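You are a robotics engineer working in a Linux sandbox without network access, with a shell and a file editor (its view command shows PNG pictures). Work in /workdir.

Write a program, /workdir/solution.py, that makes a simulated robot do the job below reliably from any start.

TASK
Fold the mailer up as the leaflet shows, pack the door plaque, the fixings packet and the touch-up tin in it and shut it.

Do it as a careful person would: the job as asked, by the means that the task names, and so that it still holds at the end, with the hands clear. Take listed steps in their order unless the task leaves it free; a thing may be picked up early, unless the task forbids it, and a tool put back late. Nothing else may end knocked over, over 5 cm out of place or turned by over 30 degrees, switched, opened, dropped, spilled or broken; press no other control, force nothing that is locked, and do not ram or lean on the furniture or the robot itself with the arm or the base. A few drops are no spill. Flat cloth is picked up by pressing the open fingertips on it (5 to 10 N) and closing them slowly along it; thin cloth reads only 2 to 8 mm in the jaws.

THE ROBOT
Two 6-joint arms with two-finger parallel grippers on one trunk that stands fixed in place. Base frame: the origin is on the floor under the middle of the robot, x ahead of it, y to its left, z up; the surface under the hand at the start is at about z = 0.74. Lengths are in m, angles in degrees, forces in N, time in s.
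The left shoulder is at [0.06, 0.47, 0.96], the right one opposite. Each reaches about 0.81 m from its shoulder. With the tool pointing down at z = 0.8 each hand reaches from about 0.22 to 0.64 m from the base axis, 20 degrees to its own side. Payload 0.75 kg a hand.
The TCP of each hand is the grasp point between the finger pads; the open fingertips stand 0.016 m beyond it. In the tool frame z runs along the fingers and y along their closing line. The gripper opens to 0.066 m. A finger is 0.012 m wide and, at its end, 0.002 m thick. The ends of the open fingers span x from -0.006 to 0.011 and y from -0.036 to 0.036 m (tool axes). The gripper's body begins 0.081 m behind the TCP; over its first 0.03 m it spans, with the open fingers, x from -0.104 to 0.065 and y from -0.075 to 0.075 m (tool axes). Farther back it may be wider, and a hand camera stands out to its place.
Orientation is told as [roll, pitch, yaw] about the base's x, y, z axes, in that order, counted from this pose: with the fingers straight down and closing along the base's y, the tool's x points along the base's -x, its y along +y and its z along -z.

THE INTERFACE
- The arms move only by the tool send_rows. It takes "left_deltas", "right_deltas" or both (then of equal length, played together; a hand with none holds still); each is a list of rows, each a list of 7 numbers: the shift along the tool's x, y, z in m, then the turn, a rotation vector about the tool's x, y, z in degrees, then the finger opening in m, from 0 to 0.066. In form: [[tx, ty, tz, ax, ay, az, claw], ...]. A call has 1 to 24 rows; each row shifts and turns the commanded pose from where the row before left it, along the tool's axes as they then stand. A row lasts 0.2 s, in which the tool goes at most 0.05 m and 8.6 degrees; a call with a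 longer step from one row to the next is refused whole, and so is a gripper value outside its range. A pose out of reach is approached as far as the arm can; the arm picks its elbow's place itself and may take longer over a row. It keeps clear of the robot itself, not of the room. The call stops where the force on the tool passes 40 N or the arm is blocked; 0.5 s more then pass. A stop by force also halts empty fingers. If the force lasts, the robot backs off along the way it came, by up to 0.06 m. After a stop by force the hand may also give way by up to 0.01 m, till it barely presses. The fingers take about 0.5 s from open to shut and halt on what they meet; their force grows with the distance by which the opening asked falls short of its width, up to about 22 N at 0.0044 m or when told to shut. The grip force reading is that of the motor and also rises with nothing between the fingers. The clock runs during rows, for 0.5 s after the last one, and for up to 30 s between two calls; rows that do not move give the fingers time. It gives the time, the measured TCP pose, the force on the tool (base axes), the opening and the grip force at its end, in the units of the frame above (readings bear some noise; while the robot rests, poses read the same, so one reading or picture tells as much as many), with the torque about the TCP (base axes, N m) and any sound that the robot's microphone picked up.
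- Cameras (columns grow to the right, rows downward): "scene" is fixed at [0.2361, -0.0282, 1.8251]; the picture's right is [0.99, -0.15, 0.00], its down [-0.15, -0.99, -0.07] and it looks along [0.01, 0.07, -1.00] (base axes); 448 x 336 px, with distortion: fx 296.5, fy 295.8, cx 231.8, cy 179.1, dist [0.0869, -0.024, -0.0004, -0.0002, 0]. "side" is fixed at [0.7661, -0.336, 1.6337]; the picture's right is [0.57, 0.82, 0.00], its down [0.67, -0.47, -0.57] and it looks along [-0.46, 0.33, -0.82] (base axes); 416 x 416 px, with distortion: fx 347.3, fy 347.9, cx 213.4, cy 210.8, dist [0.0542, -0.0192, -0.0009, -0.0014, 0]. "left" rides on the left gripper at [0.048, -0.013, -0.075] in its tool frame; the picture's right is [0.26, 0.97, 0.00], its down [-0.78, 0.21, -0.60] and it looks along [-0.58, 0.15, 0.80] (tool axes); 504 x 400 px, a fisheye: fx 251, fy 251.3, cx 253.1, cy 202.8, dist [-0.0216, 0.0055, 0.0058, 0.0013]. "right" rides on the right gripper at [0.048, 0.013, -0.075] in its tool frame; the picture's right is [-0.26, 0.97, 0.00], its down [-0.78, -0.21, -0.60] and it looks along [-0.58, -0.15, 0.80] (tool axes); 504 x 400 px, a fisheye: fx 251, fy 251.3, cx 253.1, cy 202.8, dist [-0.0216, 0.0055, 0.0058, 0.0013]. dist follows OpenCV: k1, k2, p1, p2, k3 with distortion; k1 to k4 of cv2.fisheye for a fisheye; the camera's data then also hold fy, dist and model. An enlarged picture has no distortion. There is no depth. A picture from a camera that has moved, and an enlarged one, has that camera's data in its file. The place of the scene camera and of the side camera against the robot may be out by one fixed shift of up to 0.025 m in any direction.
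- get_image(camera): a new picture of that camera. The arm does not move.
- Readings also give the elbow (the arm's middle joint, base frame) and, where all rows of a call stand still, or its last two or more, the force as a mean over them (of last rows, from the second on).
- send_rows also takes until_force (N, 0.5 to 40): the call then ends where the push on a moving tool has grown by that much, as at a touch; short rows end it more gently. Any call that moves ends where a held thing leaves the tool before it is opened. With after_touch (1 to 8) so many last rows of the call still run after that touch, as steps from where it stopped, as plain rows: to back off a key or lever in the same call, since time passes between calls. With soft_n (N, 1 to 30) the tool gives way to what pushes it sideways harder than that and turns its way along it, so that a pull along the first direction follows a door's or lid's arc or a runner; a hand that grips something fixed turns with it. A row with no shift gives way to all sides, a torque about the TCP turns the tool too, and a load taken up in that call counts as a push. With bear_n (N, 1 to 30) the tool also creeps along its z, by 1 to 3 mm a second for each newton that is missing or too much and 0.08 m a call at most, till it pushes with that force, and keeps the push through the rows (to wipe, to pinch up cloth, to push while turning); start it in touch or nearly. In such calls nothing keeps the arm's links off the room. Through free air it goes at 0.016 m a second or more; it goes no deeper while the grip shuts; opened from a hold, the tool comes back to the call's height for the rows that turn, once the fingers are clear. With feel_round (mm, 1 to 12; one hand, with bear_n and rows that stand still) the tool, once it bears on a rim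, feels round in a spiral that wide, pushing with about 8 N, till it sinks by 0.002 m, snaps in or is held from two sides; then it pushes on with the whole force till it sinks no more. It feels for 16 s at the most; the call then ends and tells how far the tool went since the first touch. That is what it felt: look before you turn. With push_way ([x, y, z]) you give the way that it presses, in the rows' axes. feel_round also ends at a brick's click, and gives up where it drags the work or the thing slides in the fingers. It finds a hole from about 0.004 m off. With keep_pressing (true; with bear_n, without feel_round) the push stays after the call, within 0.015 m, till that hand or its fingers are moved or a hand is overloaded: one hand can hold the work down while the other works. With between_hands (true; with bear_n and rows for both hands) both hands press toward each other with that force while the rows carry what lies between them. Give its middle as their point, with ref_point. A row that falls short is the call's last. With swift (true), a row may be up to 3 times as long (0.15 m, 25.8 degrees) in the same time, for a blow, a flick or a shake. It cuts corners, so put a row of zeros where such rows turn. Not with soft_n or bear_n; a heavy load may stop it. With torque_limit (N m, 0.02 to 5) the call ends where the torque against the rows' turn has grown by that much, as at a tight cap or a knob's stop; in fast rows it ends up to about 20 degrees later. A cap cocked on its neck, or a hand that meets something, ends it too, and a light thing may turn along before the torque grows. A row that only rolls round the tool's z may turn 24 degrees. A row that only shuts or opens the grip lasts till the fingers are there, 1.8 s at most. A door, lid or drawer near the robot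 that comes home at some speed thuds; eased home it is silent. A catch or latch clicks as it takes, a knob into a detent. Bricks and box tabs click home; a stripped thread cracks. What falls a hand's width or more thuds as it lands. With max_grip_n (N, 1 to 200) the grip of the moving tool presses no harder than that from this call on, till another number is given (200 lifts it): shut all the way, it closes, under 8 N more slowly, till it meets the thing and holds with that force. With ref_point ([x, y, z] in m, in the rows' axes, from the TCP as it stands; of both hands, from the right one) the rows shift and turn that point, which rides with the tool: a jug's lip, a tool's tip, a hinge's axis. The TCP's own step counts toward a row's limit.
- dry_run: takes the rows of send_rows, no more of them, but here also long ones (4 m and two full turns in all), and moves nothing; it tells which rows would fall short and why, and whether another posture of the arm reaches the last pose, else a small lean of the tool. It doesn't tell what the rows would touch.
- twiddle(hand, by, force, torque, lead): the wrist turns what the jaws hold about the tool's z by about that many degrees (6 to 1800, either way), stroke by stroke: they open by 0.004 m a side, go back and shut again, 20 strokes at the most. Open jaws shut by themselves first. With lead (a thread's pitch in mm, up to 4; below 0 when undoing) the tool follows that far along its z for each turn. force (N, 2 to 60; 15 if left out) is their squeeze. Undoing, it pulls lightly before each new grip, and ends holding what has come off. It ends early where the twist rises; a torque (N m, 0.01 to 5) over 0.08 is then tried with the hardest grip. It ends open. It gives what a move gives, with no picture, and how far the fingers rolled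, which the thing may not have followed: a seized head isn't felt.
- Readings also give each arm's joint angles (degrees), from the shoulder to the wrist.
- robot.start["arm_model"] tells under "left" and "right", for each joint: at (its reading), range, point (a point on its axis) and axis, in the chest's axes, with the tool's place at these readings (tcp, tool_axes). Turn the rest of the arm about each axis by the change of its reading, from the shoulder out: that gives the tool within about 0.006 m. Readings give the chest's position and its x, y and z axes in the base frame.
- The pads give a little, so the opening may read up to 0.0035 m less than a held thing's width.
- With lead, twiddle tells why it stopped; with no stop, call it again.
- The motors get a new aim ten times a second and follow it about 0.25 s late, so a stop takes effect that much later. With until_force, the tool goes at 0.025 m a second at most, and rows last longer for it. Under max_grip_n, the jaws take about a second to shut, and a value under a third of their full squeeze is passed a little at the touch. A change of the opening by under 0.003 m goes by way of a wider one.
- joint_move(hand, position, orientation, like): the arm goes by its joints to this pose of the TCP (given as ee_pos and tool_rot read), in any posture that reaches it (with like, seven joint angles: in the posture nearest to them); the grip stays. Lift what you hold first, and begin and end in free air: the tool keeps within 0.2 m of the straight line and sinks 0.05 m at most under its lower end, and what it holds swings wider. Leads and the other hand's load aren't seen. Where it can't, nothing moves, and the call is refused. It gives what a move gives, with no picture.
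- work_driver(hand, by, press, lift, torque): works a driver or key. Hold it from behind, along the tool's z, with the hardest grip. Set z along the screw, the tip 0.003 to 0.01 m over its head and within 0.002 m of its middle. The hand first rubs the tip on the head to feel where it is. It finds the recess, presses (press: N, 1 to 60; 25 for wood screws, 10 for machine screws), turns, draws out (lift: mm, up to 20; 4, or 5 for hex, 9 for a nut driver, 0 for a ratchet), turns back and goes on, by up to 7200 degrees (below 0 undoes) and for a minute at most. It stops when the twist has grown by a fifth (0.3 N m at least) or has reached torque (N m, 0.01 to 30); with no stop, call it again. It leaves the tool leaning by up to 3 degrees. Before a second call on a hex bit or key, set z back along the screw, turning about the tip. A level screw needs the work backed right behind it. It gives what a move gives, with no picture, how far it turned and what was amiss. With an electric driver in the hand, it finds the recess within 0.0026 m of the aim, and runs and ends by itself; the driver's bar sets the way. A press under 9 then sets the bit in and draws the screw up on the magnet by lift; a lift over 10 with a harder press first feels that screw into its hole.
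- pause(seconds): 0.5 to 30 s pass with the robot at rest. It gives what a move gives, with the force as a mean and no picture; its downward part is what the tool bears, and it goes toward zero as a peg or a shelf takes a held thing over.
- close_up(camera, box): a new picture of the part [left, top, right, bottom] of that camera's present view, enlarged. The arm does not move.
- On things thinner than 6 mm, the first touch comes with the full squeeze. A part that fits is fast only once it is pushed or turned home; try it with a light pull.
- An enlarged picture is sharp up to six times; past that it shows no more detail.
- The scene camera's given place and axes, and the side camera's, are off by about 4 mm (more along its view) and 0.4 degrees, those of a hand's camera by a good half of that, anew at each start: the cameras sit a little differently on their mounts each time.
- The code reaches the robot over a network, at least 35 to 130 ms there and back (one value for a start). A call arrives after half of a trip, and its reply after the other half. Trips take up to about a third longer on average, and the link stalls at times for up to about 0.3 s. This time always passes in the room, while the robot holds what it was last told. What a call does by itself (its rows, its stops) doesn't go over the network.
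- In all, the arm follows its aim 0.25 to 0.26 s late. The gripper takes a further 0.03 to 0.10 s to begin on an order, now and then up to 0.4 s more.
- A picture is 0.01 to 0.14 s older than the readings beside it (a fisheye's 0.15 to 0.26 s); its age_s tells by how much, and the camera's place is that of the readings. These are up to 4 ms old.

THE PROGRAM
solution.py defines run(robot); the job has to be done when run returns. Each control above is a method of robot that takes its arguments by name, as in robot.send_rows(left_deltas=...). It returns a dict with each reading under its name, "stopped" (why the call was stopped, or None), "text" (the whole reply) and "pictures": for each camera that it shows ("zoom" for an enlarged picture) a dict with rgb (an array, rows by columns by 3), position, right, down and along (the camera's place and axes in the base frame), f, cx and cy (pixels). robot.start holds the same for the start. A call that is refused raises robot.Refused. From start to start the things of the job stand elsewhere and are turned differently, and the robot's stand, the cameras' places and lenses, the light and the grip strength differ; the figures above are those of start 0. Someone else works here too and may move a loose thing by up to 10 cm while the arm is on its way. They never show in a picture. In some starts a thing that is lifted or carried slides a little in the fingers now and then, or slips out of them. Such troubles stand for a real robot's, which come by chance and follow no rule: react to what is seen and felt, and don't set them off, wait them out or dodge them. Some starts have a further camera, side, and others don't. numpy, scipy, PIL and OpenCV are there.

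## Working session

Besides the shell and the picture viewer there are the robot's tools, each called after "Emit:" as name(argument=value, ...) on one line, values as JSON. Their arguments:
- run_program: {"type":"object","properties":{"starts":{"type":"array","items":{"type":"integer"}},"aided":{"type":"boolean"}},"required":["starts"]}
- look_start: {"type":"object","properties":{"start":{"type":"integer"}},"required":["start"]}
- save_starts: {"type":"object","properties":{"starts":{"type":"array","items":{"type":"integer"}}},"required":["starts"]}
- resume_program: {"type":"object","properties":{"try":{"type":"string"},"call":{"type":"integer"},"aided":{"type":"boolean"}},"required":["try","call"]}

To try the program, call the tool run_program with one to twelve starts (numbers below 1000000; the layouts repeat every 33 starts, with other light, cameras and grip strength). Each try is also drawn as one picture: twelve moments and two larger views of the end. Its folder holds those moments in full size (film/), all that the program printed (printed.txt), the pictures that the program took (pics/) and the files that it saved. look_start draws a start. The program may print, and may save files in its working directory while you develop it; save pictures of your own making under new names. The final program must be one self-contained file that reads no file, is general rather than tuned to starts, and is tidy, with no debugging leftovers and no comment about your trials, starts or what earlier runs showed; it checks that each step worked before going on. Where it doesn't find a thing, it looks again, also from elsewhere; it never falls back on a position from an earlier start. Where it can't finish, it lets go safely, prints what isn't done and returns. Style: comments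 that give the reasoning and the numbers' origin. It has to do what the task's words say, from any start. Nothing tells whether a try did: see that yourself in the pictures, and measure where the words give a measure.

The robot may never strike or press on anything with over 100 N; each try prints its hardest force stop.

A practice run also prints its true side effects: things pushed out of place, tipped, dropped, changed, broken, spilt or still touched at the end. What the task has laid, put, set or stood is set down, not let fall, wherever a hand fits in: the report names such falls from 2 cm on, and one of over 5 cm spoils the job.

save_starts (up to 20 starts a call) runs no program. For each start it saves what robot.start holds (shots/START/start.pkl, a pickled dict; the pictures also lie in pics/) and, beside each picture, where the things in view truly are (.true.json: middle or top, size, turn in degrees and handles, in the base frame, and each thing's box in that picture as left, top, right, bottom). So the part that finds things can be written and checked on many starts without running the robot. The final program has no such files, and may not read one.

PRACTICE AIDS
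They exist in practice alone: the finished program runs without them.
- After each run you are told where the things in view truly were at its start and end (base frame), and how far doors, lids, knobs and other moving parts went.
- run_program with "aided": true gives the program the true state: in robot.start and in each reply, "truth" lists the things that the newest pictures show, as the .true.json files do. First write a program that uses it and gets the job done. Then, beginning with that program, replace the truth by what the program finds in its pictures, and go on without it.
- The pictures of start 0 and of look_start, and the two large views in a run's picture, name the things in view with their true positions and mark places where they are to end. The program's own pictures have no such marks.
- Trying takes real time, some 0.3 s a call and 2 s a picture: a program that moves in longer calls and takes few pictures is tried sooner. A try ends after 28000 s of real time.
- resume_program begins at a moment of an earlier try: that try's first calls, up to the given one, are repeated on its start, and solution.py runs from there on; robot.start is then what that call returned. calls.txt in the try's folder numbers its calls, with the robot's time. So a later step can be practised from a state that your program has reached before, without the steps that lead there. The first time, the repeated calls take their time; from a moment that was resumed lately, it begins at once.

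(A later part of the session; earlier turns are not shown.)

```bash
cd /workdir; sed -n 192,412p stages.py | cut -c1-420 | head -c 29000
```

```text
    B.move(right=[BH(s,np.interp(a,[0,25,top],[62,66,top+36]),ph=a) for a in range(top-10,-1,-5)]+[BH(s,62,4),BH(s,62,8),None]); see(s); p('down'); fix(s); ex(s,*s.skip,front=32,back=65)
FPO=[-1,8,5,24,22]
def mix(a,b,t):
    A,B_=frame(*ori(*a)),frame(*ori(*b)); R=A@rot(rotvec(A.T@B_)*np.clip(t,0,1)); return R[:,2],R[:,1]
FPO=[-1,8,5,24,22]
def FP(s,th,most=0,load=1,gap=0):
    """the front finger's inner face behind the front wall"""
    t=np.interp(max(th,most-25),[40,110,155],[0,.35,1]); l,mu=np.array(FPO[1:3])*(1-t)+np.array(FPO[3:])*t; face=np.radians(l+6); H=(FPX[0],-54); rr=54
    tip=arc(H,(0,-1),th,65,-1.5)+[0,11*np.sin(face)-gap,-11*np.cos(face)] if th<90-np.degrees(face) else arc(H,(0,-1),th,rr,-2-gap)
    a=np.radians(th); f=load*torque(th,max(most,ang0),.48)/rr*1000; n,r=np.array([0,np.sin(a),np.cos(a)]),np.array([0,-np.cos(a),np.sin(a)]); Q=RX(l)@rot([0,-np.radians(mu),0])
    return s.box.pose(tip,-Q[:,2],-FPO[0]*Q[:,1],np.interp(max(th,most),[45,120],[.066,.03]),FPO[0],f*(n-(not most)*np.interp(th,[40,70,110,130],[0,.4,.4,0])*r))
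ang0=60
def front3(s):
    B=s.B; p=lambda tag:st(s,tag,KF,f=(-1,1),force=True); A=lambda *a,**k:FP(s,*a,**k); r0=angs(s)['front']; sh=lambda q,*v:(q[0]+s.box.R@v,*q[1:3]); q=A(r0)
    B.move(left=[sh(q,0,-.01,.06),sh(q,0,-.01,0)],free=True); p('behind'); ex(s,*s.skip,'front')
    B.move(left=[A(t) for t in np.linspace(r0,90,10)]); p(90)
    B.move(left=[A(t) for t in np.linspace(96,125,6)]); p(125)
    B.move(left=[A(t) for t in np.linspace(131,151,5)]+[None]*2); p(151); B.take(B.robot.pause(seconds=4)); see(s); p('held'); shot(s,(0,0,40),70)
    B.move(left=[A(t,most=153) for t in(146,138,130)]); ex(s,*s.skip,back=92)
    def R(t,d): q=BH(s,t,d); return (*q[:3],q[3]-q[1][:,1]*torque(t,0,.48)/.056*.6)
    B.move(right=[R(t,10) for t in np.linspace(68,92,6)]+[BH(s,92,14)]+[None]*5); p('raised')
    q=A(88,153,load=0,gap=8); B.move(left=[A(t,most=153) for t in np.linspace(122,92,5)]+[q,sh(q,-.02,0,.05)]); see(s); p('rest'); fix(s); ex(s,*s.skip[:-1],front=87)
def earFL(s): fix(s); s.B.travel(left=[s.box.pose((-120,-70,140),*ori(25,190,50),.04),EAR(s,'left',-1,88,95,70,-10,.04)]); ear(s,'left',-1,angs(s)['front'])
def earBL(s): fix(s); ear(s,'left',1,angs(s)['back'])
def hook(s,h,up,down,Y=-28):
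    fix(s); B=s.B; n=h[0].upper(); o=HANDS[h=='left']; p=sp(s,h); ex(s,*(('back','lid','earBR','wingR') if h=='left' else ()),'outer'+n,'top'+n,'inner'+n); W=lambda *a:SW(s,h,*a,Y=Y)
    B.move(**{o:up,h:[W((230,110),40,0),W((245,50),44,0),W((243,8),46,0),None]},free=True); see(s); p('lifted'); shot(s,(SG[h]*120,0,30),80)
    B.move(**{h:[W((220,5),46,0),None]},step=.008); p('under')
    B.move(**{o:down,h:[W((218,7),46,0),SC(s,h,14,8,46,Y=Y),None,None]}); see(s); p('lowered'); fix(s)
def hookL(s): fix(s); hook(s,'left',[BH(s,88,3),BH(s,76,ph=7),BH(s,70,ph=24),None],[BH(s,76,ph=8),BH(s,86,3),BH(s,92,16),None],Y=20)
def hookR(s):
    fix(s); A=lambda deg,d:rolled(s,'left',SP(s,'left',0,d),deg)
    hook(s,'right',[A(0,4),A(8,2),A(14,2),None],[A(7,2),A(0,4),A(0,14),None])
def roll(s,h,Y0=-28):
    B=s.B; p=sp(s,h); C=lambda *a,**k:SC(s,h,*a,**k); E=lambda *a,**k:SE(s,h,*a,fwd=17,Y=-19,**k); P=lambda *a,**k:SP(s,h,*a,**k); n=h[0].upper()
    mv=lambda W,**k:B.move(**{h:W},**k); Y=np.linspace(Y0,-27,8)
    mv([C(*a,Y=y,fwd=f) for a,y,f in zip(((22,10,46),(30,14,46),(38,18,46),(46,24,46),(54,30,46,.01),(62,38,46,.025),(69,46,45,.04),(75,55,42,.05)),Y,(0,0,0,0,0,1,3,6))]); p('130')
    mv([C(81,65,38,.052,fwd=9,Y=-25),C(86,76,32,.052,fwd=13,Y=-24),C(90,90,28,.05,fwd=15,Y=-22),E(105,35,22),E(120,37,16),E(135,39,10),None]); p('225')
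    mv([E(147,39,6),E(158,38,3),E(168,36,0),P(.014,z=34,Y=-15,fwd=19),None]); see(s); p('258'); fix(s); ex(s,*s.skip,'earF'+n,'earB'+n,**{'outer'+n:90,'top'+n:70,'inner'+n:110})
def rollL(s): roll(s,'left',20)
def PW(s,h,g,z,Y,fwd,down=0,X=85,lean=0,out=6): return SW(s,h,(X,z),lean,g,(out,-down),Y=Y,fwd=fwd)
def palm(s,h):
    B=s.B; p=sp(s,h); P=lambda *a,**k:PW(s,h,*a,**k); mv=lambda W,**k:B.move(**{h:W},**k); f=43
    mv([P(g,34,y,w,X=83,lean=l,out=3) for g,y,w,l in zip(np.linspace(.02,.066,8),np.linspace(-10,28,8),np.linspace(22,39,8),np.linspace(0,3,8))]+[P(.066,38,38,f,X=83,lean=3,out=4),P(.066,28,38,f,lean=3),None]); see(s); p('ready')
    for z,d in((16,14),(14,20),(14,25),(14,30),(14,35)):
        ok=mv([P(.066,z,39,f,d,lean=3),None,None]); p((z,d))
        if not ok or 'click' in B.reply['text']: break
    mv([P(.066,30,36,f,X=82,lean=3,out=0)]); see(s); p('after'); fix(s)
HFO=[20,200,20]

def SP(s,h,g,down=0,z=30,Y=-6,fwd=30,lean=0):
    q=SW(s,h,(90.3-max(g,.009)*500,z),lean,max(g,.009),(0,-down),Y=Y,fwd=fwd); return (q[0],q[1],g,q[3])
def holdL(s):
    B=s.B; P=lambda *a,**k:SP(s,'left',*a,**k); W=lambda *a:PW(s,'left',*a,X=80,out=0); p=lambda tag:st(s,tag,f=(0,1),force=True)
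    B.move(left=[W(.066,34,10,34),W(.045,32,-3,31),P(.024),P(.016),P(0),None,None,P(0,12)]); p('pinched'); print(B.arm['left'].opening)
    B.move(right=[BH(s,90,2),BH(s,88,g=.016,t=-8),FK(s,86,g=.03,t=-14,alpha=35,off=-2),FK(s,86,160,112,g=.03,t=-14,alpha=35,off=-2)]); ex(s,*s.skip[4:],back=83); see(s); p('let go'); fix(s)
def earBR(s): fix(s); ear(s,'right',1,angs(s)['back'])
def earFR(s): fix(s); s.B.travel(right=[s.box.pose((200,0,150),*ori(30,10,90),.04),EAR(s,'right',-1,88,95,70,-10,.04)]); ear(s,'right',-1,angs(s)['front'])
def palm(s,h):
    B=s.B; p=sp(s,h); P=lambda *a,**k:PW(s,h,*a,**k); mv=lambda W,**k:B.move(**{h:W},**k); f=41
    mv([P(g,z,y,w,X=x,lean=l,out=o) for g,z,y,w,l,x,o in zip(np.linspace(.02,.066,8),np.linspace(30,22,8),np.linspace(-10,32,8),np.linspace(22,39,8),np.linspace(0,3,8),np.linspace(76,70,8),np.zeros(8))]+[P(.066,24,39,f,X=74,lean=3,out=1),P(.066,24,39,f,lean=3),None]); see(s); p('ready'); fix(s)
    for z,d in((12,12),(10,20),(10,25),(10,30),(10,34)):
        ok=mv([P(.066,z,41,f,d,lean=3),None,None]); p((z,d))
        if not ok or 'click' in B.reply['text']: break
    mv([P(.066,30,36,f,X=82,lean=3,out=0)]); see(s); p('after'); fix(s)
def earBR(s): fix(s); s.B.travel(right=[EAR(s,'right',1,88,110,90,-10,.04)]); ear(s,'right',1,angs(s)['back'])

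def click(s,h):
    B=s.B; p=sp(s,h); P=lambda *a,**k:SP(s,h,*a,**k); mv=lambda W,**k:B.move(**{h:W},**k)
    mv([P(.016,z=32,Y=-12,fwd=24),P(.014,Y=-8),P(0,Y=-8),None,None,P(0,10,Y=-8)]); p('pinched'); print(B.arm[h].opening)
    if h=='left': B.move(right=[BH(s,90,2),BH(s,88,g=.016,t=-8),FK(s,86,g=.03,t=-14,alpha=35,off=-2),FK(s,86,160,112,g=.03,t=-14,alpha=35,off=-2)]); ex(s,*s.skip[4:],back=83); see(s); p('let go'); fix(s)
    y=s.box.tip(B.arm[h])[1]
    for i in range(4):
        mv([P(0,20,Y=y,lean=7),P(0,20,Y=y,lean=-7),None]); p('rocked')
        if 'click' in B.reply['text']: break
    mv([P(0,4,Y=y),P(.02,Y=y),None]); see(s); p('open'); fix(s)
    if h=='left': mv([P(.016),P(0),None,None,P(0,12)]); p('holds')
    else: mv([P(.03,z=100,Y=-30)])
def clickL(s): click(s,'left')
def clickR(s): click(s,'right')
XH=np.array([1.,0,0])
def LID(b,lam):
    a=np.radians([b,b+lam]); return np.array([0,54+65*np.cos(a[0]),1.5+65*np.sin(a[0])]),np.array([0,np.cos(a[1]),np.sin(a[1])]),np.array([0,-np.sin(a[1]),np.cos(a[1])])
TFA=[5,-1]
def TF(s,lam,tau,g=0,lead=0,back=0,b=83,load=0):
    """fork on the tuck's right corner"""
    O,E2,E3=LID(b,lam); _,T2,T3=LID(b,lam+tau); _,H2,H3=LID(b,lam+tau+lead); a=np.radians(TFA[0]); ax=np.cos(a)*H2+np.sin(a)*XH
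    return s.box.pose(O+104.7*E2+12*T2+45*XH+back*ax,-ax,TFA[1]*H3,g,0,-load*E3)
def tuck1(s):
    B=s.B; fix(s); p=lambda tag:st(s,tag,('back','lid','tuck'),force=True); l0,b=angs(s)['lid'],angs(s)['back']; A=lambda *a,**k:TF(s,*a,b=b,**k); ex(s,lid=l0,back=b)
    B.travel(right=[A(l0,0,.05,back=110),A(l0,0,.05,back=70)]); ex(s,'tuck','lid'); B.move(right=[A(l0,0,.05),A(l0,0,.02),A(l0,0),None,None],free=True); p('pinched'); ex(s,*s.skip,lid=-38,tuck=100)
    B.move(right=[A(l0+(-38-l0)*u,100*u,lead=8*min(1,3*u),load=4*u) for u in np.linspace(.1,1,10)]+[None]*8); see(s); p('bent'); shot(s,(0,80,120),120)
    B.move(right=[A(-30,78,lead=4,load=2),A(-20,55),A(-20,55,.04),None,A(-20,55,.04,back=80)]); ex(s,lid=-20,tuck=55); see(s); p('rest'); fix(s)
def unholdL(s):
    P=lambda *a,**k:SP(s,'left',*a,**k); s.B.move(left=[P(0,0),P(.025),None,P(.025,z=100,Y=-30)]); see(s); st(s,'free'); fix(s)
WFA=[3,1]
def WING(b,lam,h,om):
    O,E2,E3=LID(b,lam); a=np.radians(om); E1=SG[h]*XH; return O+82*E1,E2,np.cos(a)*E1+np.sin(a)*E3,np.cos(a)*E3-np.sin(a)*E1
def WF(s,h,lam,om,g=0,lead=0,back=0,b=83):
    O,E2,W2,_=WING(b,lam,h,om); _,_,H2,H3=WING(b,lam,h,om+lead); a=np.radians(WFA[0]); ax=np.cos(a)*H2+np.sin(a)*E2
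    return s.box.pose(O+55*E2+15*W2+back*ax,-ax,-WFA[1]*SG[h]*H3,g)
KW=('back','lid','tuck','wingL','wingR')
def both(f): return {h:f(h) for h in HANDS}
def wings1(s):
    B=s.B; fix(s); p=lambda tag:st(s,tag,KW); l0,b=angs(s)['lid'],angs(s)['back']; A=lambda *a,**k:WF(s,*a,b=b,**k)
    B.travel(**both(lambda h:[A(h,l0,0,.05,back=110)])); ex(s,'wingL','wingR'); B.move(**both(lambda h:[A(h,l0,0,.05,back=50),A(h,l0,0,.05),A(h,l0,0,.02),A(h,l0,0,.005),None]),free=True); p('forked')
    B.move(**both(lambda h:[A(h,l0,o,.005,lead=min(o,10)) for o in(5,15,25,35,45,55,62)]+[None]*6)); see(s); p('bent')
    B.move(**both(lambda h:[A(h,l0,48,.005,lead=5),A(h,l0,33,.005),A(h,l0,33,.04),A(h,l0,33,.04,back=70)])); ex(s,wingL=33,wingR=33); see(s); p('rest'); fix(s)
WPO=[60,10,0]
def WP(s,h,lam,om,off=0,b=83,load=0):
    O,E2,W2,W3=WING(b,lam,h,om); z,y=ori(WPO[0],90-SG[h]*(90-WPO[1]),SG[h]*WPO[2])
    return s.box.pose(O+66*E2+42*W2-(3+off)*W3,z,y,0,0,load*W3*torque(om,0,.26)/.042)
def wings2(s):
    B=s.B; fix(s); p=lambda tag:st(s,tag,KW); l0,b=angs(s)['lid'],angs(s)['back']; A=lambda *a,**k:WP(s,*a,b=b,**k); w0={h:angs(s)['wing'+h[0].upper()] for h in HANDS}
    B.move(**both(lambda h:[A(h,l0,-5,25),A(h,l0,w0[h],12)]),free=True); p('behind'); ex(s,'wingL','wingR')
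    B.move(**both(lambda h:[A(h,l0,o,load=u) for o,u in zip(np.linspace(w0[h],94,9),np.linspace(0,1,9))]+[None]*2)); p('in'); ex(s,*s.skip,lid=15)
    B.move(**both(lambda h:[A(h,l,94,load=1) for l in np.linspace(l0,20,8)[1:]])); p(20); ex(s,*s.skip,lid=50)
    B.move(**both(lambda h:[A(h,l,94,load=1) for l in np.linspace(20,52,8)[1:]]+[None]*4)); see(s); p(52); shot(s,(0,0,70),110)
    B.move(**both(lambda h:[A(h,52,90,0),A(h,52,90,25),A(h,45,90,60)])); see(s); p('rest'); fix(s); ex(s,wingL=90,wingR=90,lid=45)
TPO=[33,245,90]; BSO=[68,20,0]
def TP(s,lam,tau,off=0,a=42,b=83,load=0):
    O,E2,E3=LID(b,lam); _,T2,T3=LID(b,lam+tau); c=O+104.7*E2+a*T2
    return s.box.pose(c-(3+off)*T3,*ori(*TPO),0,0,load*T3*torque(tau,100,.42)/a*1000)
def BS(s,off=0,b=83,z=52,F=0,X=10): return s.box.pose((X,54+z/np.tan(np.radians(b))+3+off,z),*ori(*BSO),0,0,(0,-F,0))
def tuck2(s):
    B=s.B; fix(s); p=lambda tag:st(s,tag,KW+('front',),force=True); l0,b,t0=[angs(s)[k] for k in('lid','back','tuck')]; A=lambda *a,**k:TP(s,*a,b=b,**k)
    B.travel(left=[s.box.pose((-110,-50,200),*ori(33,215,45)),A(l0,t0,40)],right=[BS(s,25,z=90,X=120)]); ex(s,'tuck','back'); B.move(left=[None,A(l0,t0,6)],right=[BS(s,15),BS(s,1)],free=True); p('ready'); ex(s,*s.skip,lid=60)
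    T=[(l0,t0,0,0),(l0+2,t0+10,1,0),(54,78,1,1),(56,88,1,3),(58,98,1,5),(61,104,1,6)]
    B.move(left=[A(l,t,load=u) for l,t,u,f in T]+[None],right=[BS(s,F=f) for l,t,u,f in T]+[None]); see(s); p('bent'); shot(s,(0,0,70),110); ex(s,*s.skip,lid=70)
    B.move(left=[A(l,104,load=1) for l in(64,67,70,73,76)]+[None]); see(s); p('entered'); shot(s,(0,0,70),110)
    B.move(left=[A(77,97,load=.5),A(77,90,10),A(70,80,30)],right=[BS(s,F=3),BS(s,3),BS(s,30,z=80)]); see(s); p('free'); fix(s); ex(s,'lid',lid=75,tuck=95)
def LP(s,lam,off=0,F=0,b=83):
    O,E2,E3=LID(b,lam); return s.box.pose(O+85*E2-(3+off)*E3,*ori(20,215,0),0,0,(0,0,-F))
def press(s):
    B=s.B; fix(s); p=lambda tag:st(s,tag,KW+('front',),force=True); l0,b=[angs(s)[k] for k in('lid','back')]; A=lambda *a,**k:LP(s,*a,b=b,**k)
    B.move(left=[A(l0-25,20),A(l0,20),A(l0,5)],free=True); B.move(left=[A(l,F=f) for l,f in zip(np.linspace(l0,99,7),np.linspace(2,9,7))]+[None]*5); see(s); p('pressed')
    B.take(B.robot.pause(seconds=3)); B.move(left=[A(97),A(90,10),A(85,60)]); see(s); p('free'); B.take(B.robot.pause(seconds=10)); see(s); p('later'); shot(s,(0,0,50),110)
TFA=[85,-1]
def TF(s,lam,tau,g=.02,lead=0,back=0,b=83,load=0):
    """fork on the tuck's right edge"""
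    O,E2,E3=LID(b,lam); _,T2,T3=LID(b,lam+tau); _,H2,H3=LID(b,lam+tau+lead); a=np.radians(TFA[0]); ax=np.cos(a)*np.array([0,0,1.])+np.sin(a)*XH
    return s.box.pose(O+104.7*E2+24*T2+58*XH+back*ax,-ax,TFA[1]*H3,g,0,-load*E3)
def tuck1(s):
    B=s.B; fix(s); p=lambda tag:st(s,tag,('back','lid','tuck'),force=True); l0,b=angs(s)['lid'],angs(s)['back']; A=lambda *a,**k:TF(s,*a,b=b,**k); ex(s,lid=l0,back=b)
    B.travel(right=[A(l0,0,.05,back=90)]); ex(s,'tuck','lid'); B.move(right=[A(l0,0,.05),A(l0,0,.018),A(l0,0,lead=25),None],free=True); p('forked'); ex(s,*s.skip,lid=-38,tuck=100)
    B.move(right=[A(l0+(-38-l0)*u,100*u,lead=42,load=4*u) for u in np.linspace(.1,1,10)]+[None]*8); see(s); p('bent'); shot(s,(0,80,120),120)
    B.move(right=[A(-30,78,lead=36,load=2),A(-20,55,lead=20),A(-20,55,.04),A(-20,55,.04,back=80)]); ex(s,lid=-20,tuck=55); see(s); p('rest'); fix(s)
def wing(s,h):
    B=s.B; fix(s); p=lambda tag:st(s,tag,KW); l0,b=angs(s)['lid'],angs(s)['back']; A=lambda *a,**k:WP(s,h,*a,b=b,**k); mv=lambda W,**k:B.move(**{h:W},**k); n='wing'+h[0].upper()
    q=A(l0,0,30); B.travel(**{h:[s.box.pose((SG[h]*190,0,140),*ori(45,90-SG[h]*85,0)),(q[0]+s.box.R@[SG[h]*.07,0,.01],*q[1:3])]}); mv([q,A(l0,0,12)],free=True); p('behind'); ex(s,n)
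    mv([A(l0+d,o,load=.7) for o,d in((0,2),(10,5),(20,8),(30,10),(40,11),(50,11),(60,10),(70,9),(78,8))]+[None]*4); see(s); p('bent')
    mv([A(l0+7,55),A(l0+5,35,5),A(l0+5,30,40)]); ex(s,**{n:40,'lid':l0+6}); see(s); p('rest'); fix(s)
def wingR(s): wing(s,'right')
def wingL(s): wing(s,'left')
def hold(s,h,Y=-6):
    B=s.B; fix(s); P=lambda *a,**k:SP(s,h,*a,**k)
    B.travel(**{h:[s.box.pose((SG[h]*190,-20,130),*ori(30,90-SG[h]*130,0),.03),P(.03,z=100,Y=-45)]}); B.move(**{h:[P(.03,Y=Y),P(.016,Y=Y),P(0,Y=Y),None,None,P(0,12,Y=Y)]}); st(s,'holds')
def unhold(s,h):
    P=lambda *a,**k:SP(s,h,*a,**k); y=s.box.tip(s.B.arm[h])[1] if not getattr(s,'dry',0) else -6; s.B.move(**{h:[P(0,0,Y=y),P(.025,Y=y),None,P(.025,z=100,Y=-45)]}); see(s); st(s,'free'); fix(s)
def holdR(s): hold(s,'right')
def unholdL(s): unhold(s,'left')
def unholdR(s): unhold(s,'right')
def wings2(s):
    B=s.B; fix(s); p=lambda tag:st(s,tag,KW); l0,b=angs(s)['lid'],angs(s)['back']; A=lambda *a,**k:WP(s,*a,b=b,**k); w0={h:angs(s)['wing'+h[0].upper()] for h in HANDS}
    B.travel(**both(lambda h:[s.box.pose((SG[h]*190,0,140),*ori(45,90-SG[h]*85,0)),A(h,l0,w0[h],40)])); B.move(**both(lambda h:[A(h,l0,w0[h],10)]),free=True); p('behind'); ex(s,'wingL','wingR')
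    B.move(**both(lambda h:[A(h,l0,o,load=u) for o,u in zip(np.linspace(w0[h],94,9),np.linspace(0,1,9))]+[None]*2)); p('in'); ex(s,*s.skip,lid=15)
    B.move(**both(lambda h:[A(h,l,94,load=1) for l in np.linspace(l0,20,8)[1:]])); p(20); ex(s,*s.skip,lid=50)
    B.move(**both(lambda h:[A(h,l,94,load=1) for l in np.linspace(20,52,8)[1:]]+[None]*4)); see(s); p(52); shot(s,(0,0,70),110)
    B.move(**both(lambda h:[A(h,52,90,0),A(h,52,90,25),A(h,45,90,60)])); see(s); p('rest'); fix(s); ex(s,wingL=90,wingR=90,lid=45)
def click(s,h):
    B=s.B; p=sp(s,h); P=lambda *a,**k:SP(s,h,*a,fwd=24,**k); mv=lambda W,**k:B.move(**{h:W},**k); y=2
    mv([P(.022,z=32,Y=-10),P(.022,Y=y),P(.014,Y=y),P(0,Y=y),None,None,P(0,10,Y=y)]); see(s); p('pinched'); print(B.arm[h].opening); fix(s)
    for i in range(5):
        mv([P(0,20,Y=y,lean=7),P(0,20,Y=y,lean=-7),None]); p('rocked')
        if 'click' in B.reply['text']: break
    else: raise Trouble('no click')
    mv([P(0,4,Y=y),P(.02,Y=y),None]); see(s); p('open'); fix(s)
    if h=='left':
        mv([SP(s,h,.016),SP(s,h,0),None,None,SP(s,h,0,12)]); p('holds')
        B.move(right=[BH(s,90,2),BH(s,88,g=.016,t=-8),FK(s,86,g=.03,t=-14,alpha=35,off=-2),FK(s,86,160,112,g=.03,t=-14,alpha=35,off=-2)]); ex(s,*s.skip[4:],back=83); see(s); p('let go'); fix(s)
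    else: mv([P(.03,z=100,Y=-30)])
def fr(s): see(s,'scene','side','left','right'); print('front',LAST['front'])
def slide(s,h,to):
    fix(s); b=s.box; y=b.tip(s.B.arm[h])[1] if not getattr(s,'dry',0) else -6; W=[SP(s,h,0,1,Y=y)]; n=int(max(np.linalg.norm(to.o-b.o)/.008,abs(to.yaw-b.yaw)/.04))+1
    for t in np.arange(1,n+1)/n: s.box=Box(*(b.o+(to.o-b.o)*t)[:2],b.yaw+(to.yaw-b.yaw)*t); W.append(SP(s,h,0,0,Y=y))
    s.B.move(**{h:W+[SP(s,h,0,12,Y=y),None]}); see(s); st(s,'slid'); fix(s)
W2=[.385,0,-85]
def slideL(s): slide(s,'left',Box(W2[0],W2[1],np.radians(W2[2])))
def slideL2(s): slide(s,'left',Box(.365,0,np.radians(-90)))
def hookR(s):
    fix(s); y=s.box.tip(s.B.arm['left'])[1] if not getattr(s,'dry',0) else -6; A=lambda deg,d:rolled(s,'left',SP(s,'left',0,d,Y=y),deg)
    hook(s,'right',[A(0,4),A(8,2),A(14,2),None],[A(7,2),A(0,4),A(0,10),None])
def tuck1(s):
    B=s.B; fix(s); p=lambda tag:st(s,tag,('back','lid','tuck'),force=True); l0,b=angs(s)['lid'],angs(s)['back']; A=lambda *a,**k:TF(s,*a,b=b,**k); ex(s,lid=l0,back=b)
    B.travel(right=[A(l0,0,.05,back=90)]); ex(s,'tuck','lid'); B.move(right=[A(l0,0,.05),A(l0,0,.018),A(l0,0,lead=25),None],free=True); p('forked'); ex(s,*s.skip,lid=-38,tuck=100)
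    B.move(right=[A(l0+(-48-l0)*u,105*u,lead=42,load=4*u) for u in np.linspace(.1,1,10)]+[None]*12); see(s); p('bent')
    B.move(right=[A(-35,85,lead=36,load=2),A(-22,65,lead=20),A(-22,60,.03,lead=10)]); see(s); p('eased'); B.move(right=[A(-22,60,.05),A(-22,60,.05,back=80)]); ex(s,lid=-20,tuck=55); see(s); p('rest'); fix(s)
WGA=[25,-5]
def WG(s,h,b,lam,e1,r,e3,g,F=(0,0)):
    sx=SG[h]; O,E2,E3=LID(b,lam); E1=sx*XH; al,o=np.radians(WGA); ax=(E1*np.cos(al)+E2*np.sin(al))*np.cos(o)-E3*np.sin(o)
    return s.box.pose(O+(82+e1)*E1+r*E2+e3*E3,-ax,-sx*E3,g,-sx,F[0]*E1+F[1]*E3)
def wing(s,h,end=156):
    B=s.B; fix(s); n='wing'+h[0].upper(); p=lambda tag:st(s,tag,KW,force=True); mv=lambda W,**k:B.move(**{h:W},**k); l0,b=angs(s)['lid'],angs(s)['back']; r=60; A=lambda *a,d=0,**k:WG(s,h,b,l0+d,*a,**k)
    def C(ph,load=1):
        a=np.radians(ph); f=load*torque(ph,0,.26)/.042*np.interp(ph,[100,130],[1,0]); rho=np.interp(ph,[100,140],[42,30]); e1=rho*np.cos(a)+1.5*np.sin(a); e3=rho*np.sin(a)-1.5*np.cos(a)
        return A(e1,r,e3,np.interp(ph,[100,135],[.058,(e3+2)/1000]),F=(-f*np.sin(a),f*np.cos(a)*.5),d=np.interp(ph,[0,40,100],[2,8,3]))
    B.travel(**{h:[s.box.pose((SG[h]*200,20,150),*ori(55,90-SG[h]*85,90*SG[h]-90 if 0 else 0),.04),A(100,r+10,-18,.04)]}); mv([A(45,r,-18,.04)],free=True); p('behind'); ex(s,n,'lid')
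    mv([C(a) for a in np.linspace(10,120,13)]); p(120)
    mv([C(a) for a in(130,140,150,end)]+[None]*2); p('shut'); B.take(B.robot.pause(seconds=2))
    mv([C(a,0) for a in(150,135,120,105,90)]+[A(35,r+10,42,.05),A(90,r+15,25,.05)]); ex(s,**{n:90,'lid':l0+3}); see(s); p('rest'); fix(s)
def tuck2(s):
    B=s.B; fix(s); p=lambda tag:st(s,tag,KW+('front',),force=True); l0,b,t0=[angs(s)[k] for k in('lid','back','tuck')]; A=lambda *a,**k:TP(s,*a,b=b,**k)
    B.travel(left=[s.box.pose((-110,-50,230),*ori(33,215,45)),A(l0,t0,30)],right=[BS(s,25,z=90,X=130)]); ex(s,'tuck','back'); B.move(left=[None,A(l0,t0,6)],right=[BS(s,15),BS(s,1)],free=True); p('ready'); ex(s,*s.skip,lid=30)
    B.move(left=[A(l,t0+(l-l0)/4,load=.3) for l in np.linspace(l0,45,8)]); see(s); p(45); ex(s,*s.skip,lid=60); t0+=(45-l0)/4
    T=[(50,t0+12,1,0),(54,80,1,1),(56,88,1,3),(58,98,1,5),(61,104,1,6)]
    B.move(left=[A(l,t,load=u) for l,t,u,f in T]+[None],right=[BS(s,F=f) for l,t,u,f in T]+[None]); see(s); p('bent'); shot(s,(0,0,70),110); ex(s,*s.skip,lid=70)
    B.move(left=[A(l,104,load=1) for l in(64,67,70,73,76)]+[None]); see(s); p('entered'); shot(s,(0,0,70),110)
    B.move(left=[A(77,97,load=.5),A(77,90,10),A(70,80,30)],right=[BS(s,F=3),BS(s,3),BS(s,30,z=80)]); see(s); p('free'); fix(s); ex(s,'lid',lid=75,tuck=95)
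def wing(s,h,end=156):
    B=s.B; fix(s); n='wing'+h[0].upper(); p=lambda tag:st(s,tag,KW,force=True); mv=lambda W,**k:B.move(**{h:W},**k); l0,b=angs(s)['lid'],angs(s)['back']; r=60; A=lambda *a,d=0,**k:WG(s,h,b,l0+d,*a,**k)
    def C(ph,load=1,d=None,down=0):
```

```bash
cd /workdir; cat core.py; cat dev.py
```

```text
import numpy as np
import cv2
from scipy.optimize import least_squares
from scipy.spatial.transform import Rotation

HANDS = ("left", "right")
TABLE = 0.74
R_DOWN = np.diag([-1.0, 1.0, -1.0])
TIP = np.array([0.003, 0.0, 0.0163])
MAX_OPEN = 0.066
JOINTS = [0, 1, 3, 4, 5, 6]
LAG = np.radians([[-0.15, -1.85, -0.3, -0.1, -0.3, -0.3], [0.15, 0.25, 0.65, 0.3, 0.1, 0.1]])


STIFFNESS = np.array([140, 170, 250, 70, 100, 30.0])


def rot(v):
    return cv2.Rodrigues(np.asarray(v, float))[0]


def rotvec(R):
    return Rotation.from_matrix(R).as_rotvec()


def unit(v):
    v = np.asarray(v, float)
    return v / np.linalg.norm(v)


def frame(z, y):
    z = unit(z)
    y = unit(np.asarray(y, float) - z * np.dot(y, z))
    return np.stack([np.cross(y, z), y, z], 1)


def project(c, P):
    P = np.atleast_2d(P) - c["position"]
    x, y, z = P @ c["right"], P @ c["down"], P @ c["along"]
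    if c.get("model") == "fisheye":
        r = np.hypot(x, y) + 1e-12
        th = np.minimum(np.arctan2(r, z), 1.5)
        k = c["dist"]
        d = th * (1 + k[0] * th**2 + k[1] * th**4 + k[2] * th**6 + k[3] * th**8)
        u, v = d * x / r, d * y / r
    else:
        z = np.maximum(z, 1e-3)
        u, v = x / z, y / z
        if c.get("model") == "radial":
            k1, k2, p1, p2, k3 = c["dist"]
            r2 = np.minimum(u * u + v * v, 1.5)
            s = 1 + k1 * r2 + k2 * r2**2 + k3 * r2**3
            u, v = (u * s + 2 * p1 * u * v + p2 * (r2 + 2 * u * u),
                    v * s + p1 * (r2 + 2 * v * v) + 2 * p2 * u * v)
    return np.stack([c["f"] * u + c["cx"], c.get("fy", c["f"]) * v + c["cy"]], 1)


def carried(c, R, t):
    """The camera after the rigid motion x -> R x + t."""
    d = dict(c, position=R @ c["position"] + t)
    for k in ("right", "down", "along"):
        d[k] = R @ c[k]
    return d


def nudged(c, x, about):
    R = rot(x[:3])
    return carried(c, R, about - R @ about + x[3:])


class Arm:
    """th: 6 joint offsets, 3 base shift, 2 base tilt, 6 camera mount"""
    PRIOR = np.r_[[0.03, 0.02, 0.02, 0.07, 0.07, 0.05], [0.01] * 3, [0.002] * 2, [0.003] * 3, [0.0025] * 3]

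    def __init__(self, name, start):
        m = start["arm_model"][name]
        self.name = name
        chest, axes = np.array(start["chest position"]), np.array(start["chest axes"]).T
        self.at = np.radians(m["at"])[JOINTS]
        self.limits = np.radians(m["range"])[JOINTS]
        self.axes = [axes @ unit(m["axis"][j]) for j in JOINTS]
        self.points = [chest + axes @ m["point"][j] for j in JOINTS]
        self.tcp = chest + axes @ m["tcp"]
        self.tool = Rotation.from_matrix(axes @ np.array(m["tool_axes"]).T).as_matrix()
        self.th = np.zeros(17)
        self.read(start)
        self.aim = self.pose_read
        self.goal_q = self.q.copy()
        self.side = np.zeros(6)
        self.push = np.zeros(3)
        self.bend = np.zeros(6)
        self.lag = LAG.copy()
        self.grip = min(self.opening, MAX_OPEN)

    def fk(self, q):
        R, t, A, O = np.eye(3), np.zeros(3), [], []
        for a, o, d in zip(self.axes, self.points, q - self.at):
            a, o = R @ a, R @ o + t
            Q = rot(a * d)
            R, t = Q @ R, Q @ (t - o) + o
            A.append(a)
            O.append(o)
        p = R @ self.tcp + t
        return p, R @ self.tool, np.vstack([np.transpose(A), np.cross(A, p - np.array(O)).T])

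    def true(self, q, th=None):
        th = self.th if th is None else th
        p, R, J = self.fk(q + th[:6])
        Q = rot([th[9], th[10], 0])
        return self.points[1] + Q @ (p - self.points[1]) + th[6:9], Q @ R, J

    def ik(self, p, R, q, model=None):
        for _ in range(40):
            p1, R1, J = (model or self.true)(q)
            e = np.r_[rotvec(R @ R1.T), p - p1]
            if np.abs(e).max() < 1e-5:
                return q
            dq = np.linalg.solve(J.T @ J + 1e-6 * np.eye(6), J.T @ e)
            q = q + dq * min(1, 0.3 / np.abs(dq).max())
        return None

    def posture(self, p, R):
        """The joint angles for a pose with the wrist bent the usual way, wherever the arm is now."""
        for lean in ([0, 0], [0.8, -0.5], [-0.8, -0.5]):
            q = self.ik(p, R, self.at + [0, 0.3, 0, *lean, 0])
            if q is not None:
                if np.sin(q[4]) < 0:
                    q = q + [0, 0, 0, np.pi, -2 * q[4], np.pi]
                return (q + np.pi) % (2 * np.pi) - np.pi

    def read(self, r):
        n = self.name
        R = Rotation.from_euler("xyz", r[n + "_tool_rot"], degrees=True).as_matrix() @ R_DOWN
        self.pose_read = (np.array(r[n + "_ee_pos"]), R)
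        q = np.radians(r[n + "_joint angles"])[JOINTS]
        fine = self.ik(*self.pose_read, q, self.fk)
        self.q = fine if fine is not None and np.abs(fine - q).max() < 0.01 else q
        self.opening = r[n + "_opening"]
        self.force = np.array(r[n + "_wrist_force"])

    @property
    def pose(self):
        return self.true(self.q)[:2]

    @property
    def goal(self):
        return self.true(self.goal_q)[:2]

    def in_tool(self, c):
        p, R = self.pose_read
        return carried(c, R.T, -R.T @ p)

    def camera(self, c_tool, q=None, th=None):
        th = self.th if th is None else th
        p, R, _ = self.true(self.q if q is None else q, th)
        return carried(nudged(c_tool, th[11:], c_tool["position"]), R, p)

    def row(self, q, grip, push):
        _, R, J = self.fk(q)
        bend = J.T @ np.r_[np.cross(R @ TIP, push), push] / STIFFNESS
        self.side = np.clip(self.side + (q + bend - self.goal_q - self.bend) / np.radians(0.15), -1, 1)
        self.goal_q, self.grip, self.push, self.bend = q, grip, push, bend
        lag = self.lag[0] + (self.lag[1] - self.lag[0]) * (self.side + 1) / 2
        lag[1] *= np.hypot(*(self.aim[0] - self.points[1])[:2]) / 0.5
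        p, R, _ = self.fk(q + bend + lag)
        p0, R0 = self.aim
        self.aim = (p, R)
        return [*map(float, R0.T @ (p - p0)), *map(float, np.degrees(rotvec(R0.T @ R))), float(grip)]

    def learn(self, joints, gain):
        for j in np.flatnonzero(joints & (np.abs(self.side) > 0.99)):
            k = int(self.side[j] > 0)
            self.lag[k, j] += gain * np.clip(self.goal_q[j] - self.q[j], -0.015, 0.015)
        self.lag = np.clip(self.lag, LAG - 0.025, LAG + 0.025)
        self.lag[1] = np.maximum(self.lag[1], self.lag[0] + 0.4 * (LAG[1] - LAG[0]))

    def resync(self):
        self.aim = self.pose_read
        self.goal_q = self.q.copy()
        self.side, self.push, self.bend = np.zeros(6), np.zeros(3), np.zeros(6)


class Trouble(Exception):
    pass


class Body:
    def __init__(self, robot):
        self.robot = robot
        self.reply = robot.start
        self.arm = {h: Arm(h, robot.start) for h in HANDS}
        self.sounds = []

    def take(self, r):
        self.reply = r
        for a in self.arm.values():
            a.read(r)
        return r

    def jump(self, hand, p, R):
        a = self.arm[hand]
        q = a.ik(np.asarray(p, float), R, a.goal_q)
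        p, R, _ = a.fk(q)
        rpy = Rotation.from_matrix(R @ R_DOWN).as_euler("xyz", degrees=True)
        like = np.insert(np.degrees(q), 2, 0)
        self.take(self.robot.joint_move(hand=hand, position=p.tolist(), orientation=rpy.tolist(), like=like.tolist()))
        a.aim, a.goal_q = (p, R), q
        a.side[:] = 0

    def move(self, step=0.025, turn=6.5, **ways):
        """ways: hand -> list of (p, R, opening); the hands pass their n-th waypoints together."""
        opts = {k: ways.pop(k) for k in list(ways) if k not in HANDS}
        ways = {h: w for h, w in ways.items() if w}
        state = {h: (*self.arm[h].goal, self.arm[h].grip, self.arm[h].push, self.arm[h].goal_q) for h in ways}
        plan = {h: [] for h in ways}
        for i in range(max(map(len, ways.values()))):
            legs, n = {}, 1
            for h, w in ways.items():
                p, R, g, F, _ = state[h]
                p2, R2, g2, F2 = (*w[i], np.zeros(3))[:4] if i < len(w) and w[i] is not None else (p, R, g, F)
                legs[h] = (p2 - p, rotvec(R.T @ R2), g if g2 is None else g2, F2 - F)
                n = max(n, np.linalg.norm(legs[h][0]) / step, np.degrees(np.linalg.norm(legs[h][1])) / turn, np.linalg.norm(F2 - F) / 3)
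            n = int(np.ceil(n - 1e-3))
            for h, (dp, dr, g, dF) in legs.items():
                p, R, _, F, q = state[h]
                a = self.arm[h]
                for k in range(1, n + 1):
                    q = a.ik(p + dp * k / n, R @ rot(dr * k / n), q)
                    if q is None or np.any(q < a.limits[:, 0]) or np.any(q > a.limits[:, 1]):
                        raise Trouble(f"the {h} hand cannot reach {np.round(p + dp * k / n, 3)} {q if q is None else np.degrees(q).round()}")
                    plan[h].append((q, g, F + dF * k / n))
                state[h] = (p + dp, R @ rot(dr), g, F + dF, q)
        return self.send(plan, **opts)

    def travel(self, **ways):
        """Like move, but evenly in the joints, so that the wrist unwinds on the way."""
        plan = {h: [] for h in ways}
        now = {h: (self.arm[h].goal_q, self.arm[h].grip) for h in ways}
        for i in range(max(map(len, ways.values()))):
            to = dict(now)
            for h, w in ways.items():
                if i < len(w):
                    q, a = self.arm[h].posture(*w[i][:2]), self.arm[h]
                    if q is None or np.any(q < a.limits[:, 0]) or np.any(q > a.limits[:, 1]):
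                        raise Trouble(f"the {h} hand cannot reach {np.round(w[i][0], 3)} {q if q is None else np.degrees(q).round()}")
                    to[h] = (q, now[h][1] if w[i][2] is None else w[i][2])
            n = 1 + int(max(np.max(np.degrees(np.abs(to[h][0] - now[h][0])) / [4, 4, 5, 8, 7, 8]) for h in ways))
            for h in ways:
                plan[h] += [(now[h][0] + (to[h][0] - now[h][0]) * (k + 1) / n, to[h][1], np.zeros(3)) for k in range(n)]
            now = to
        return self.send(plan)

    def send(self, plan, free=False, **opts):
        before = {h: self.arm[h].q for h in plan}
        rows = {h: [] for h in plan}
        steps_all, owner = list(zip(*plan.values())), []
        for i, steps in enumerate(steps_all):
            new = [np.array(self.arm[h].row(*x)) for h, x in zip(plan, steps)]
            n = int(1 + max(max(np.linalg.norm(d[:3]) / 0.048, np.linalg.norm(d[3:6]) / 8.4) for d in new))
            owner += [i] * n
            for h, d in zip(plan, new):
                rows[h] += [[*(d[:3] @ rot(np.radians(d[3:6]) * k / n) / n).tolist(), *(d[3:6] / n).tolist(), float(d[6])] for k in range(n)]
        for k in range(0, max(map(len, rows.values())), 24):
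            r = self.take(self.robot.send_rows(**{h + "_deltas": rows[h][k:k + 24] for h in rows}, **opts))
            extra = [l for l in r["text"].split("\n") if not l.startswith(("time", "left_", "right_", "chest", "stops so far")) and "joints allow" not in l]
            stopped = r["stopped"] or "out of reach" in r["text"]
            if extra:
                print("   >>", r["time"], extra)
            if stopped:
                break
        if stopped:
            keep = {h: (a.goal_q, a.grip, a.push) for h, a in self.arm.items()}
            for a in self.arm.values():
                a.resync()
            if "left the tool" not in r["text"]:
                raise Trouble(r["stopped"] or "out of reach")
            row = k + int(r["text"].split("stopped in row ")[1].split()[0])
            rest = {h: plan[h][owner[row - 1]:] if h in plan else [keep[h]] * (len(steps_all) - owner[row - 1]) for h in HANDS}
            return self.send(rest, free, **opts)
        elif free:
            for h in plan:
                a = self.arm[h]
                last = plan[h][-1][0] - (plan[h][-2][0] if len(plan[h]) > 1 else before[h])
                a.learn((np.abs(a.q - before[h]) > np.radians(0.3)) & (np.abs(last) > np.radians(0.1)), 0.4)
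        return not stopped

    def error(self, hand):
        a = self.arm[hand]
        return a.pose[0] - a.goal[0]

    def settle(self, *hands, tol=0.0008, tries=4):
        for _ in range(tries):
            todo = [h for h in hands if np.linalg.norm(self.error(h)) > tol]
            if not todo:
                return True
            for h in todo:
                a = self.arm[h]
                e = a.goal_q - a.q
                off = np.abs(e) > np.radians([0.05, 0.05, 0.08, 0.15, 0.12, 0.3])
                a.learn(off & (e * a.side > 0), 0.9)
                a.side = np.where(off, np.sign(e), a.side)
            self.send({h: [(self.arm[h].goal_q, self.arm[h].grip, self.arm[h].push)] * 2 for h in todo})
        return False
import sys,time,pickle,os
from core import *
from vis2 import *
from vis import fit_cam
from lib0 import truth, zoom
np.set_printoptions(precision=2,suppress=True,linewidth=200)
SHORT={'front wall':'front','back wall':'back','lid':'lid','tuck flap':'tuck'}
for s,n in(('left','L'),('right','R')):
    for a,b in(('outer wall','outer'),('wall top','top'),('inner wall','inner'),('back ear','earB'),('front ear','earF'),('lid wing','wing')): SHORT[f'{s} {a}']=b+n
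def tang(r): return {SHORT[n[7:]]:t['now'] for n,t in truth(r).items() if 'now' in t}
class Box:
    def __init__(s,x,y,yaw): s.set(x,y,yaw)
    def set(s,x,y,yaw): s.o=np.array([x,y,TABLE]); s.yaw=yaw; s.R=rot([0,0,yaw])
    def p(s,*v): return s.o+s.R@np.array(v,float)/1000
    def inv(s,p): return s.R.T@(p-s.o)*1000
    def pose(s,tip,z,y,g=0,finger=0,F=(0,0,0)):
        R=s.R@frame(z,y); return (s.p(*tip)-R@(TIP+[0,finger*g/2,0]),R,g,s.R@np.array(F,float))
    def tip(s,a,finger=0):
        p,R=a.pose; return s.inv(p+R@(TIP+[0,finger*a.opening/2,0])).round(1)
def tbox(r):
    m=truth(r)['mailer']; return Box(*m['centre'][:2],np.radians(m['yaw']))
def tilt(deg,az):
    """tool axis leaning so that the hand lies toward azimuth az (box frame)"""
    a,z=np.radians(deg),np.radians(az); return np.array([-np.sin(a)*np.cos(z),-np.sin(a)*np.sin(z),-np.cos(a)])
def calibrate(B,box):
    views={h:[] for h in HANDS}; pics={h:[] for h in HANDS}
    for (x,y,z,lean,az,yaw) in((150,40,170,0,0,0),(150,110,120,15,0,-35),(190,60,90,35,0,-85),(130,-10,130,25,-40,-60),(120,150,110,20,60,10),(130,60,80,15,0,30)):
        W={}
        for h,s in(('left',-1),('right',1)):
            zz=tilt(lean,az)*[s,1,1]; yy=np.array([-np.cos(np.radians(yaw)),s*np.sin(np.radians(yaw)),0])
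            W[h]=[box.pose((s*x,y,z),zz,yy,MAX_OPEN),None]
        B.move(free=True,**W)
        for h in HANDS:
            a=B.arm[h]; ct=a.in_tool(B.robot.get_image(camera=h)['pictures'][h]); pics[h].append(ct)
            c=a.camera(ct); p=a.pose[0]; f=fit_cam(c,box.p(0,0,T),box.R,p)
            if f and f['n']>80: views[h].append((a.q.copy(),ct,f['cam'],p,sqrt_info(np.linalg.inv(f['cov'])/.5**2,np.r_[[.002]*3,[.0005]*3])))
    for h in HANDS:
        a=B.arm[h]; c=dict(pics[h][0],rgb=np.max([p['rgb'] for p in pics[h]],0)); x,H,q=fit_mount(c,a.opening)
        a.th,r=fit_arm(a,views[h],(x,sqrt_info(H/.4**2,np.r_[[.0005]*3,[.0003]*3])),box.o,box.R)
        print(h,'mount q',q,'res',r,'th',np.degrees(a.th[:6]),a.th[6:9]*1e3,np.degrees(a.th[9:14]),a.th[14:]*1e3)
    return views
def begin(robot):
    B=Body(robot); box=tbox(robot.start)
    B.move(free=True,step=.04,**{h:[(np.array([.33,s*.25,1.0]),R_DOWN,None)] for h,s in(('left',1),('right',-1))})
    key='/workdir/cache/th_%d.pkl'%int(1e4*abs(robot.start['left_ee_pos'][0])+1e7*abs(robot.start['right_ee_pos'][1]))
    if os.path.exists(key):
        for h,th in pickle.load(open(key,'rb')).items(): B.arm[h].th=th
    else:
        calibrate(B,box); pickle.dump({h:B.arm[h].th for h in HANDS},open(key.split('/')[-1],'wb'))
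    return B,box
def rep(B,box,tag='',f=(0,0)):
    r=B.reply; m=truth(r).get('mailer'); L,R=B.arm['left'],B.arm['right']
    mm='' if not m else f"M{box.inv(np.array(m['centre'])).round(0)} {m['yaw']} t{m['tilt']}"
    print(tag,r['time'],'L',box.tip(L,f[0]),(box.R.T@L.force).round(0),'R',box.tip(R,f[1]),(box.R.T@R.force).round(0),mm,' '.join(f'{k}={v:.0f}' for k,v in sorted(tang(r).items()) if abs(v)>.9))
def arc(H,u,th,r,t=0):
    """point of a flap with hinge point H, flat direction u (box frame): th degrees up, r along it, t off its mid-plane (inner side +)"""
    a=np.radians(th); u=np.array([*u,0.]); z=np.array([0,0,1.])
    return np.array([*H,1.5])+r*(u*np.cos(a)+z*np.sin(a))+t*(z*np.cos(a)-u*np.sin(a))
SG={'left':-1,'right':1}
def mir(v,s): return np.array(v,float)*[s,1,1]
def drag(B,box,to,X=125,dz=-6):
    P=lambda b,z:{h:[b.pose((s*X,0,z),mir(tilt(15,-20),s),[-1,0,0])] for h,s in SG.items()}
    B.move(**P(box,60),free=True); B.move(**P(box,12),free=True); B.move(**P(box,dz),step=.005); rep(B,box,'press')
    n=int(max(np.linalg.norm(to.o-box.o),abs(to.yaw-box.yaw)*.125)/.008)+1
    W=[P(Box(*(box.o+(to.o-box.o)*t)[:2],box.yaw+(to.yaw-box.yaw)*t),dz) for t in np.arange(1,n+1)/n]
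    B.move(**{h:[w[h][0] for w in W] for h in SG}); rep(B,to,'dragged')
    B.move(**P(to,12),step=.006); rep(B,to,'up'); B.move(**P(to,60),free=True)
    return tbox(B.reply)
LOG=[]
_take=Body.take
def take(s,r):
    _take(s,r)
    for h,a in s.arm.items():
        qc=a.ik(*a.aim,a.q,a.fk); J=a.fk(a.q)[2]
        if qc is not None: LOG.append((h,r['time'],a.q.copy(),qc,a.goal_q.copy(),a.side.copy(),J.T@np.r_[r[h+'_torque'],r[h+'_wrist_force']]))
    pickle.dump(LOG,open('log.pkl','wb'))
    return r
Body.take=take
def tipzoom(robot,a,finger,half=45,cache={}):
    h=a.name
    if h not in cache: cache[h]=Arm(h,robot.start).in_tool(robot.start['pictures'][h])
    c=nudged(cache[h],a.th[11:],cache[h]['position']); return zoom(robot,h,c,TIP+[0,finger*a.opening/2,0],half)
def seezoom(robot,a,P,half=45,cache={}):
    h=a.name
    if h not in cache: cache[h]=Arm(h,robot.start).in_tool(robot.start['pictures'][h])
    return zoom(robot,h,a.camera(cache[h]),P,half)
```

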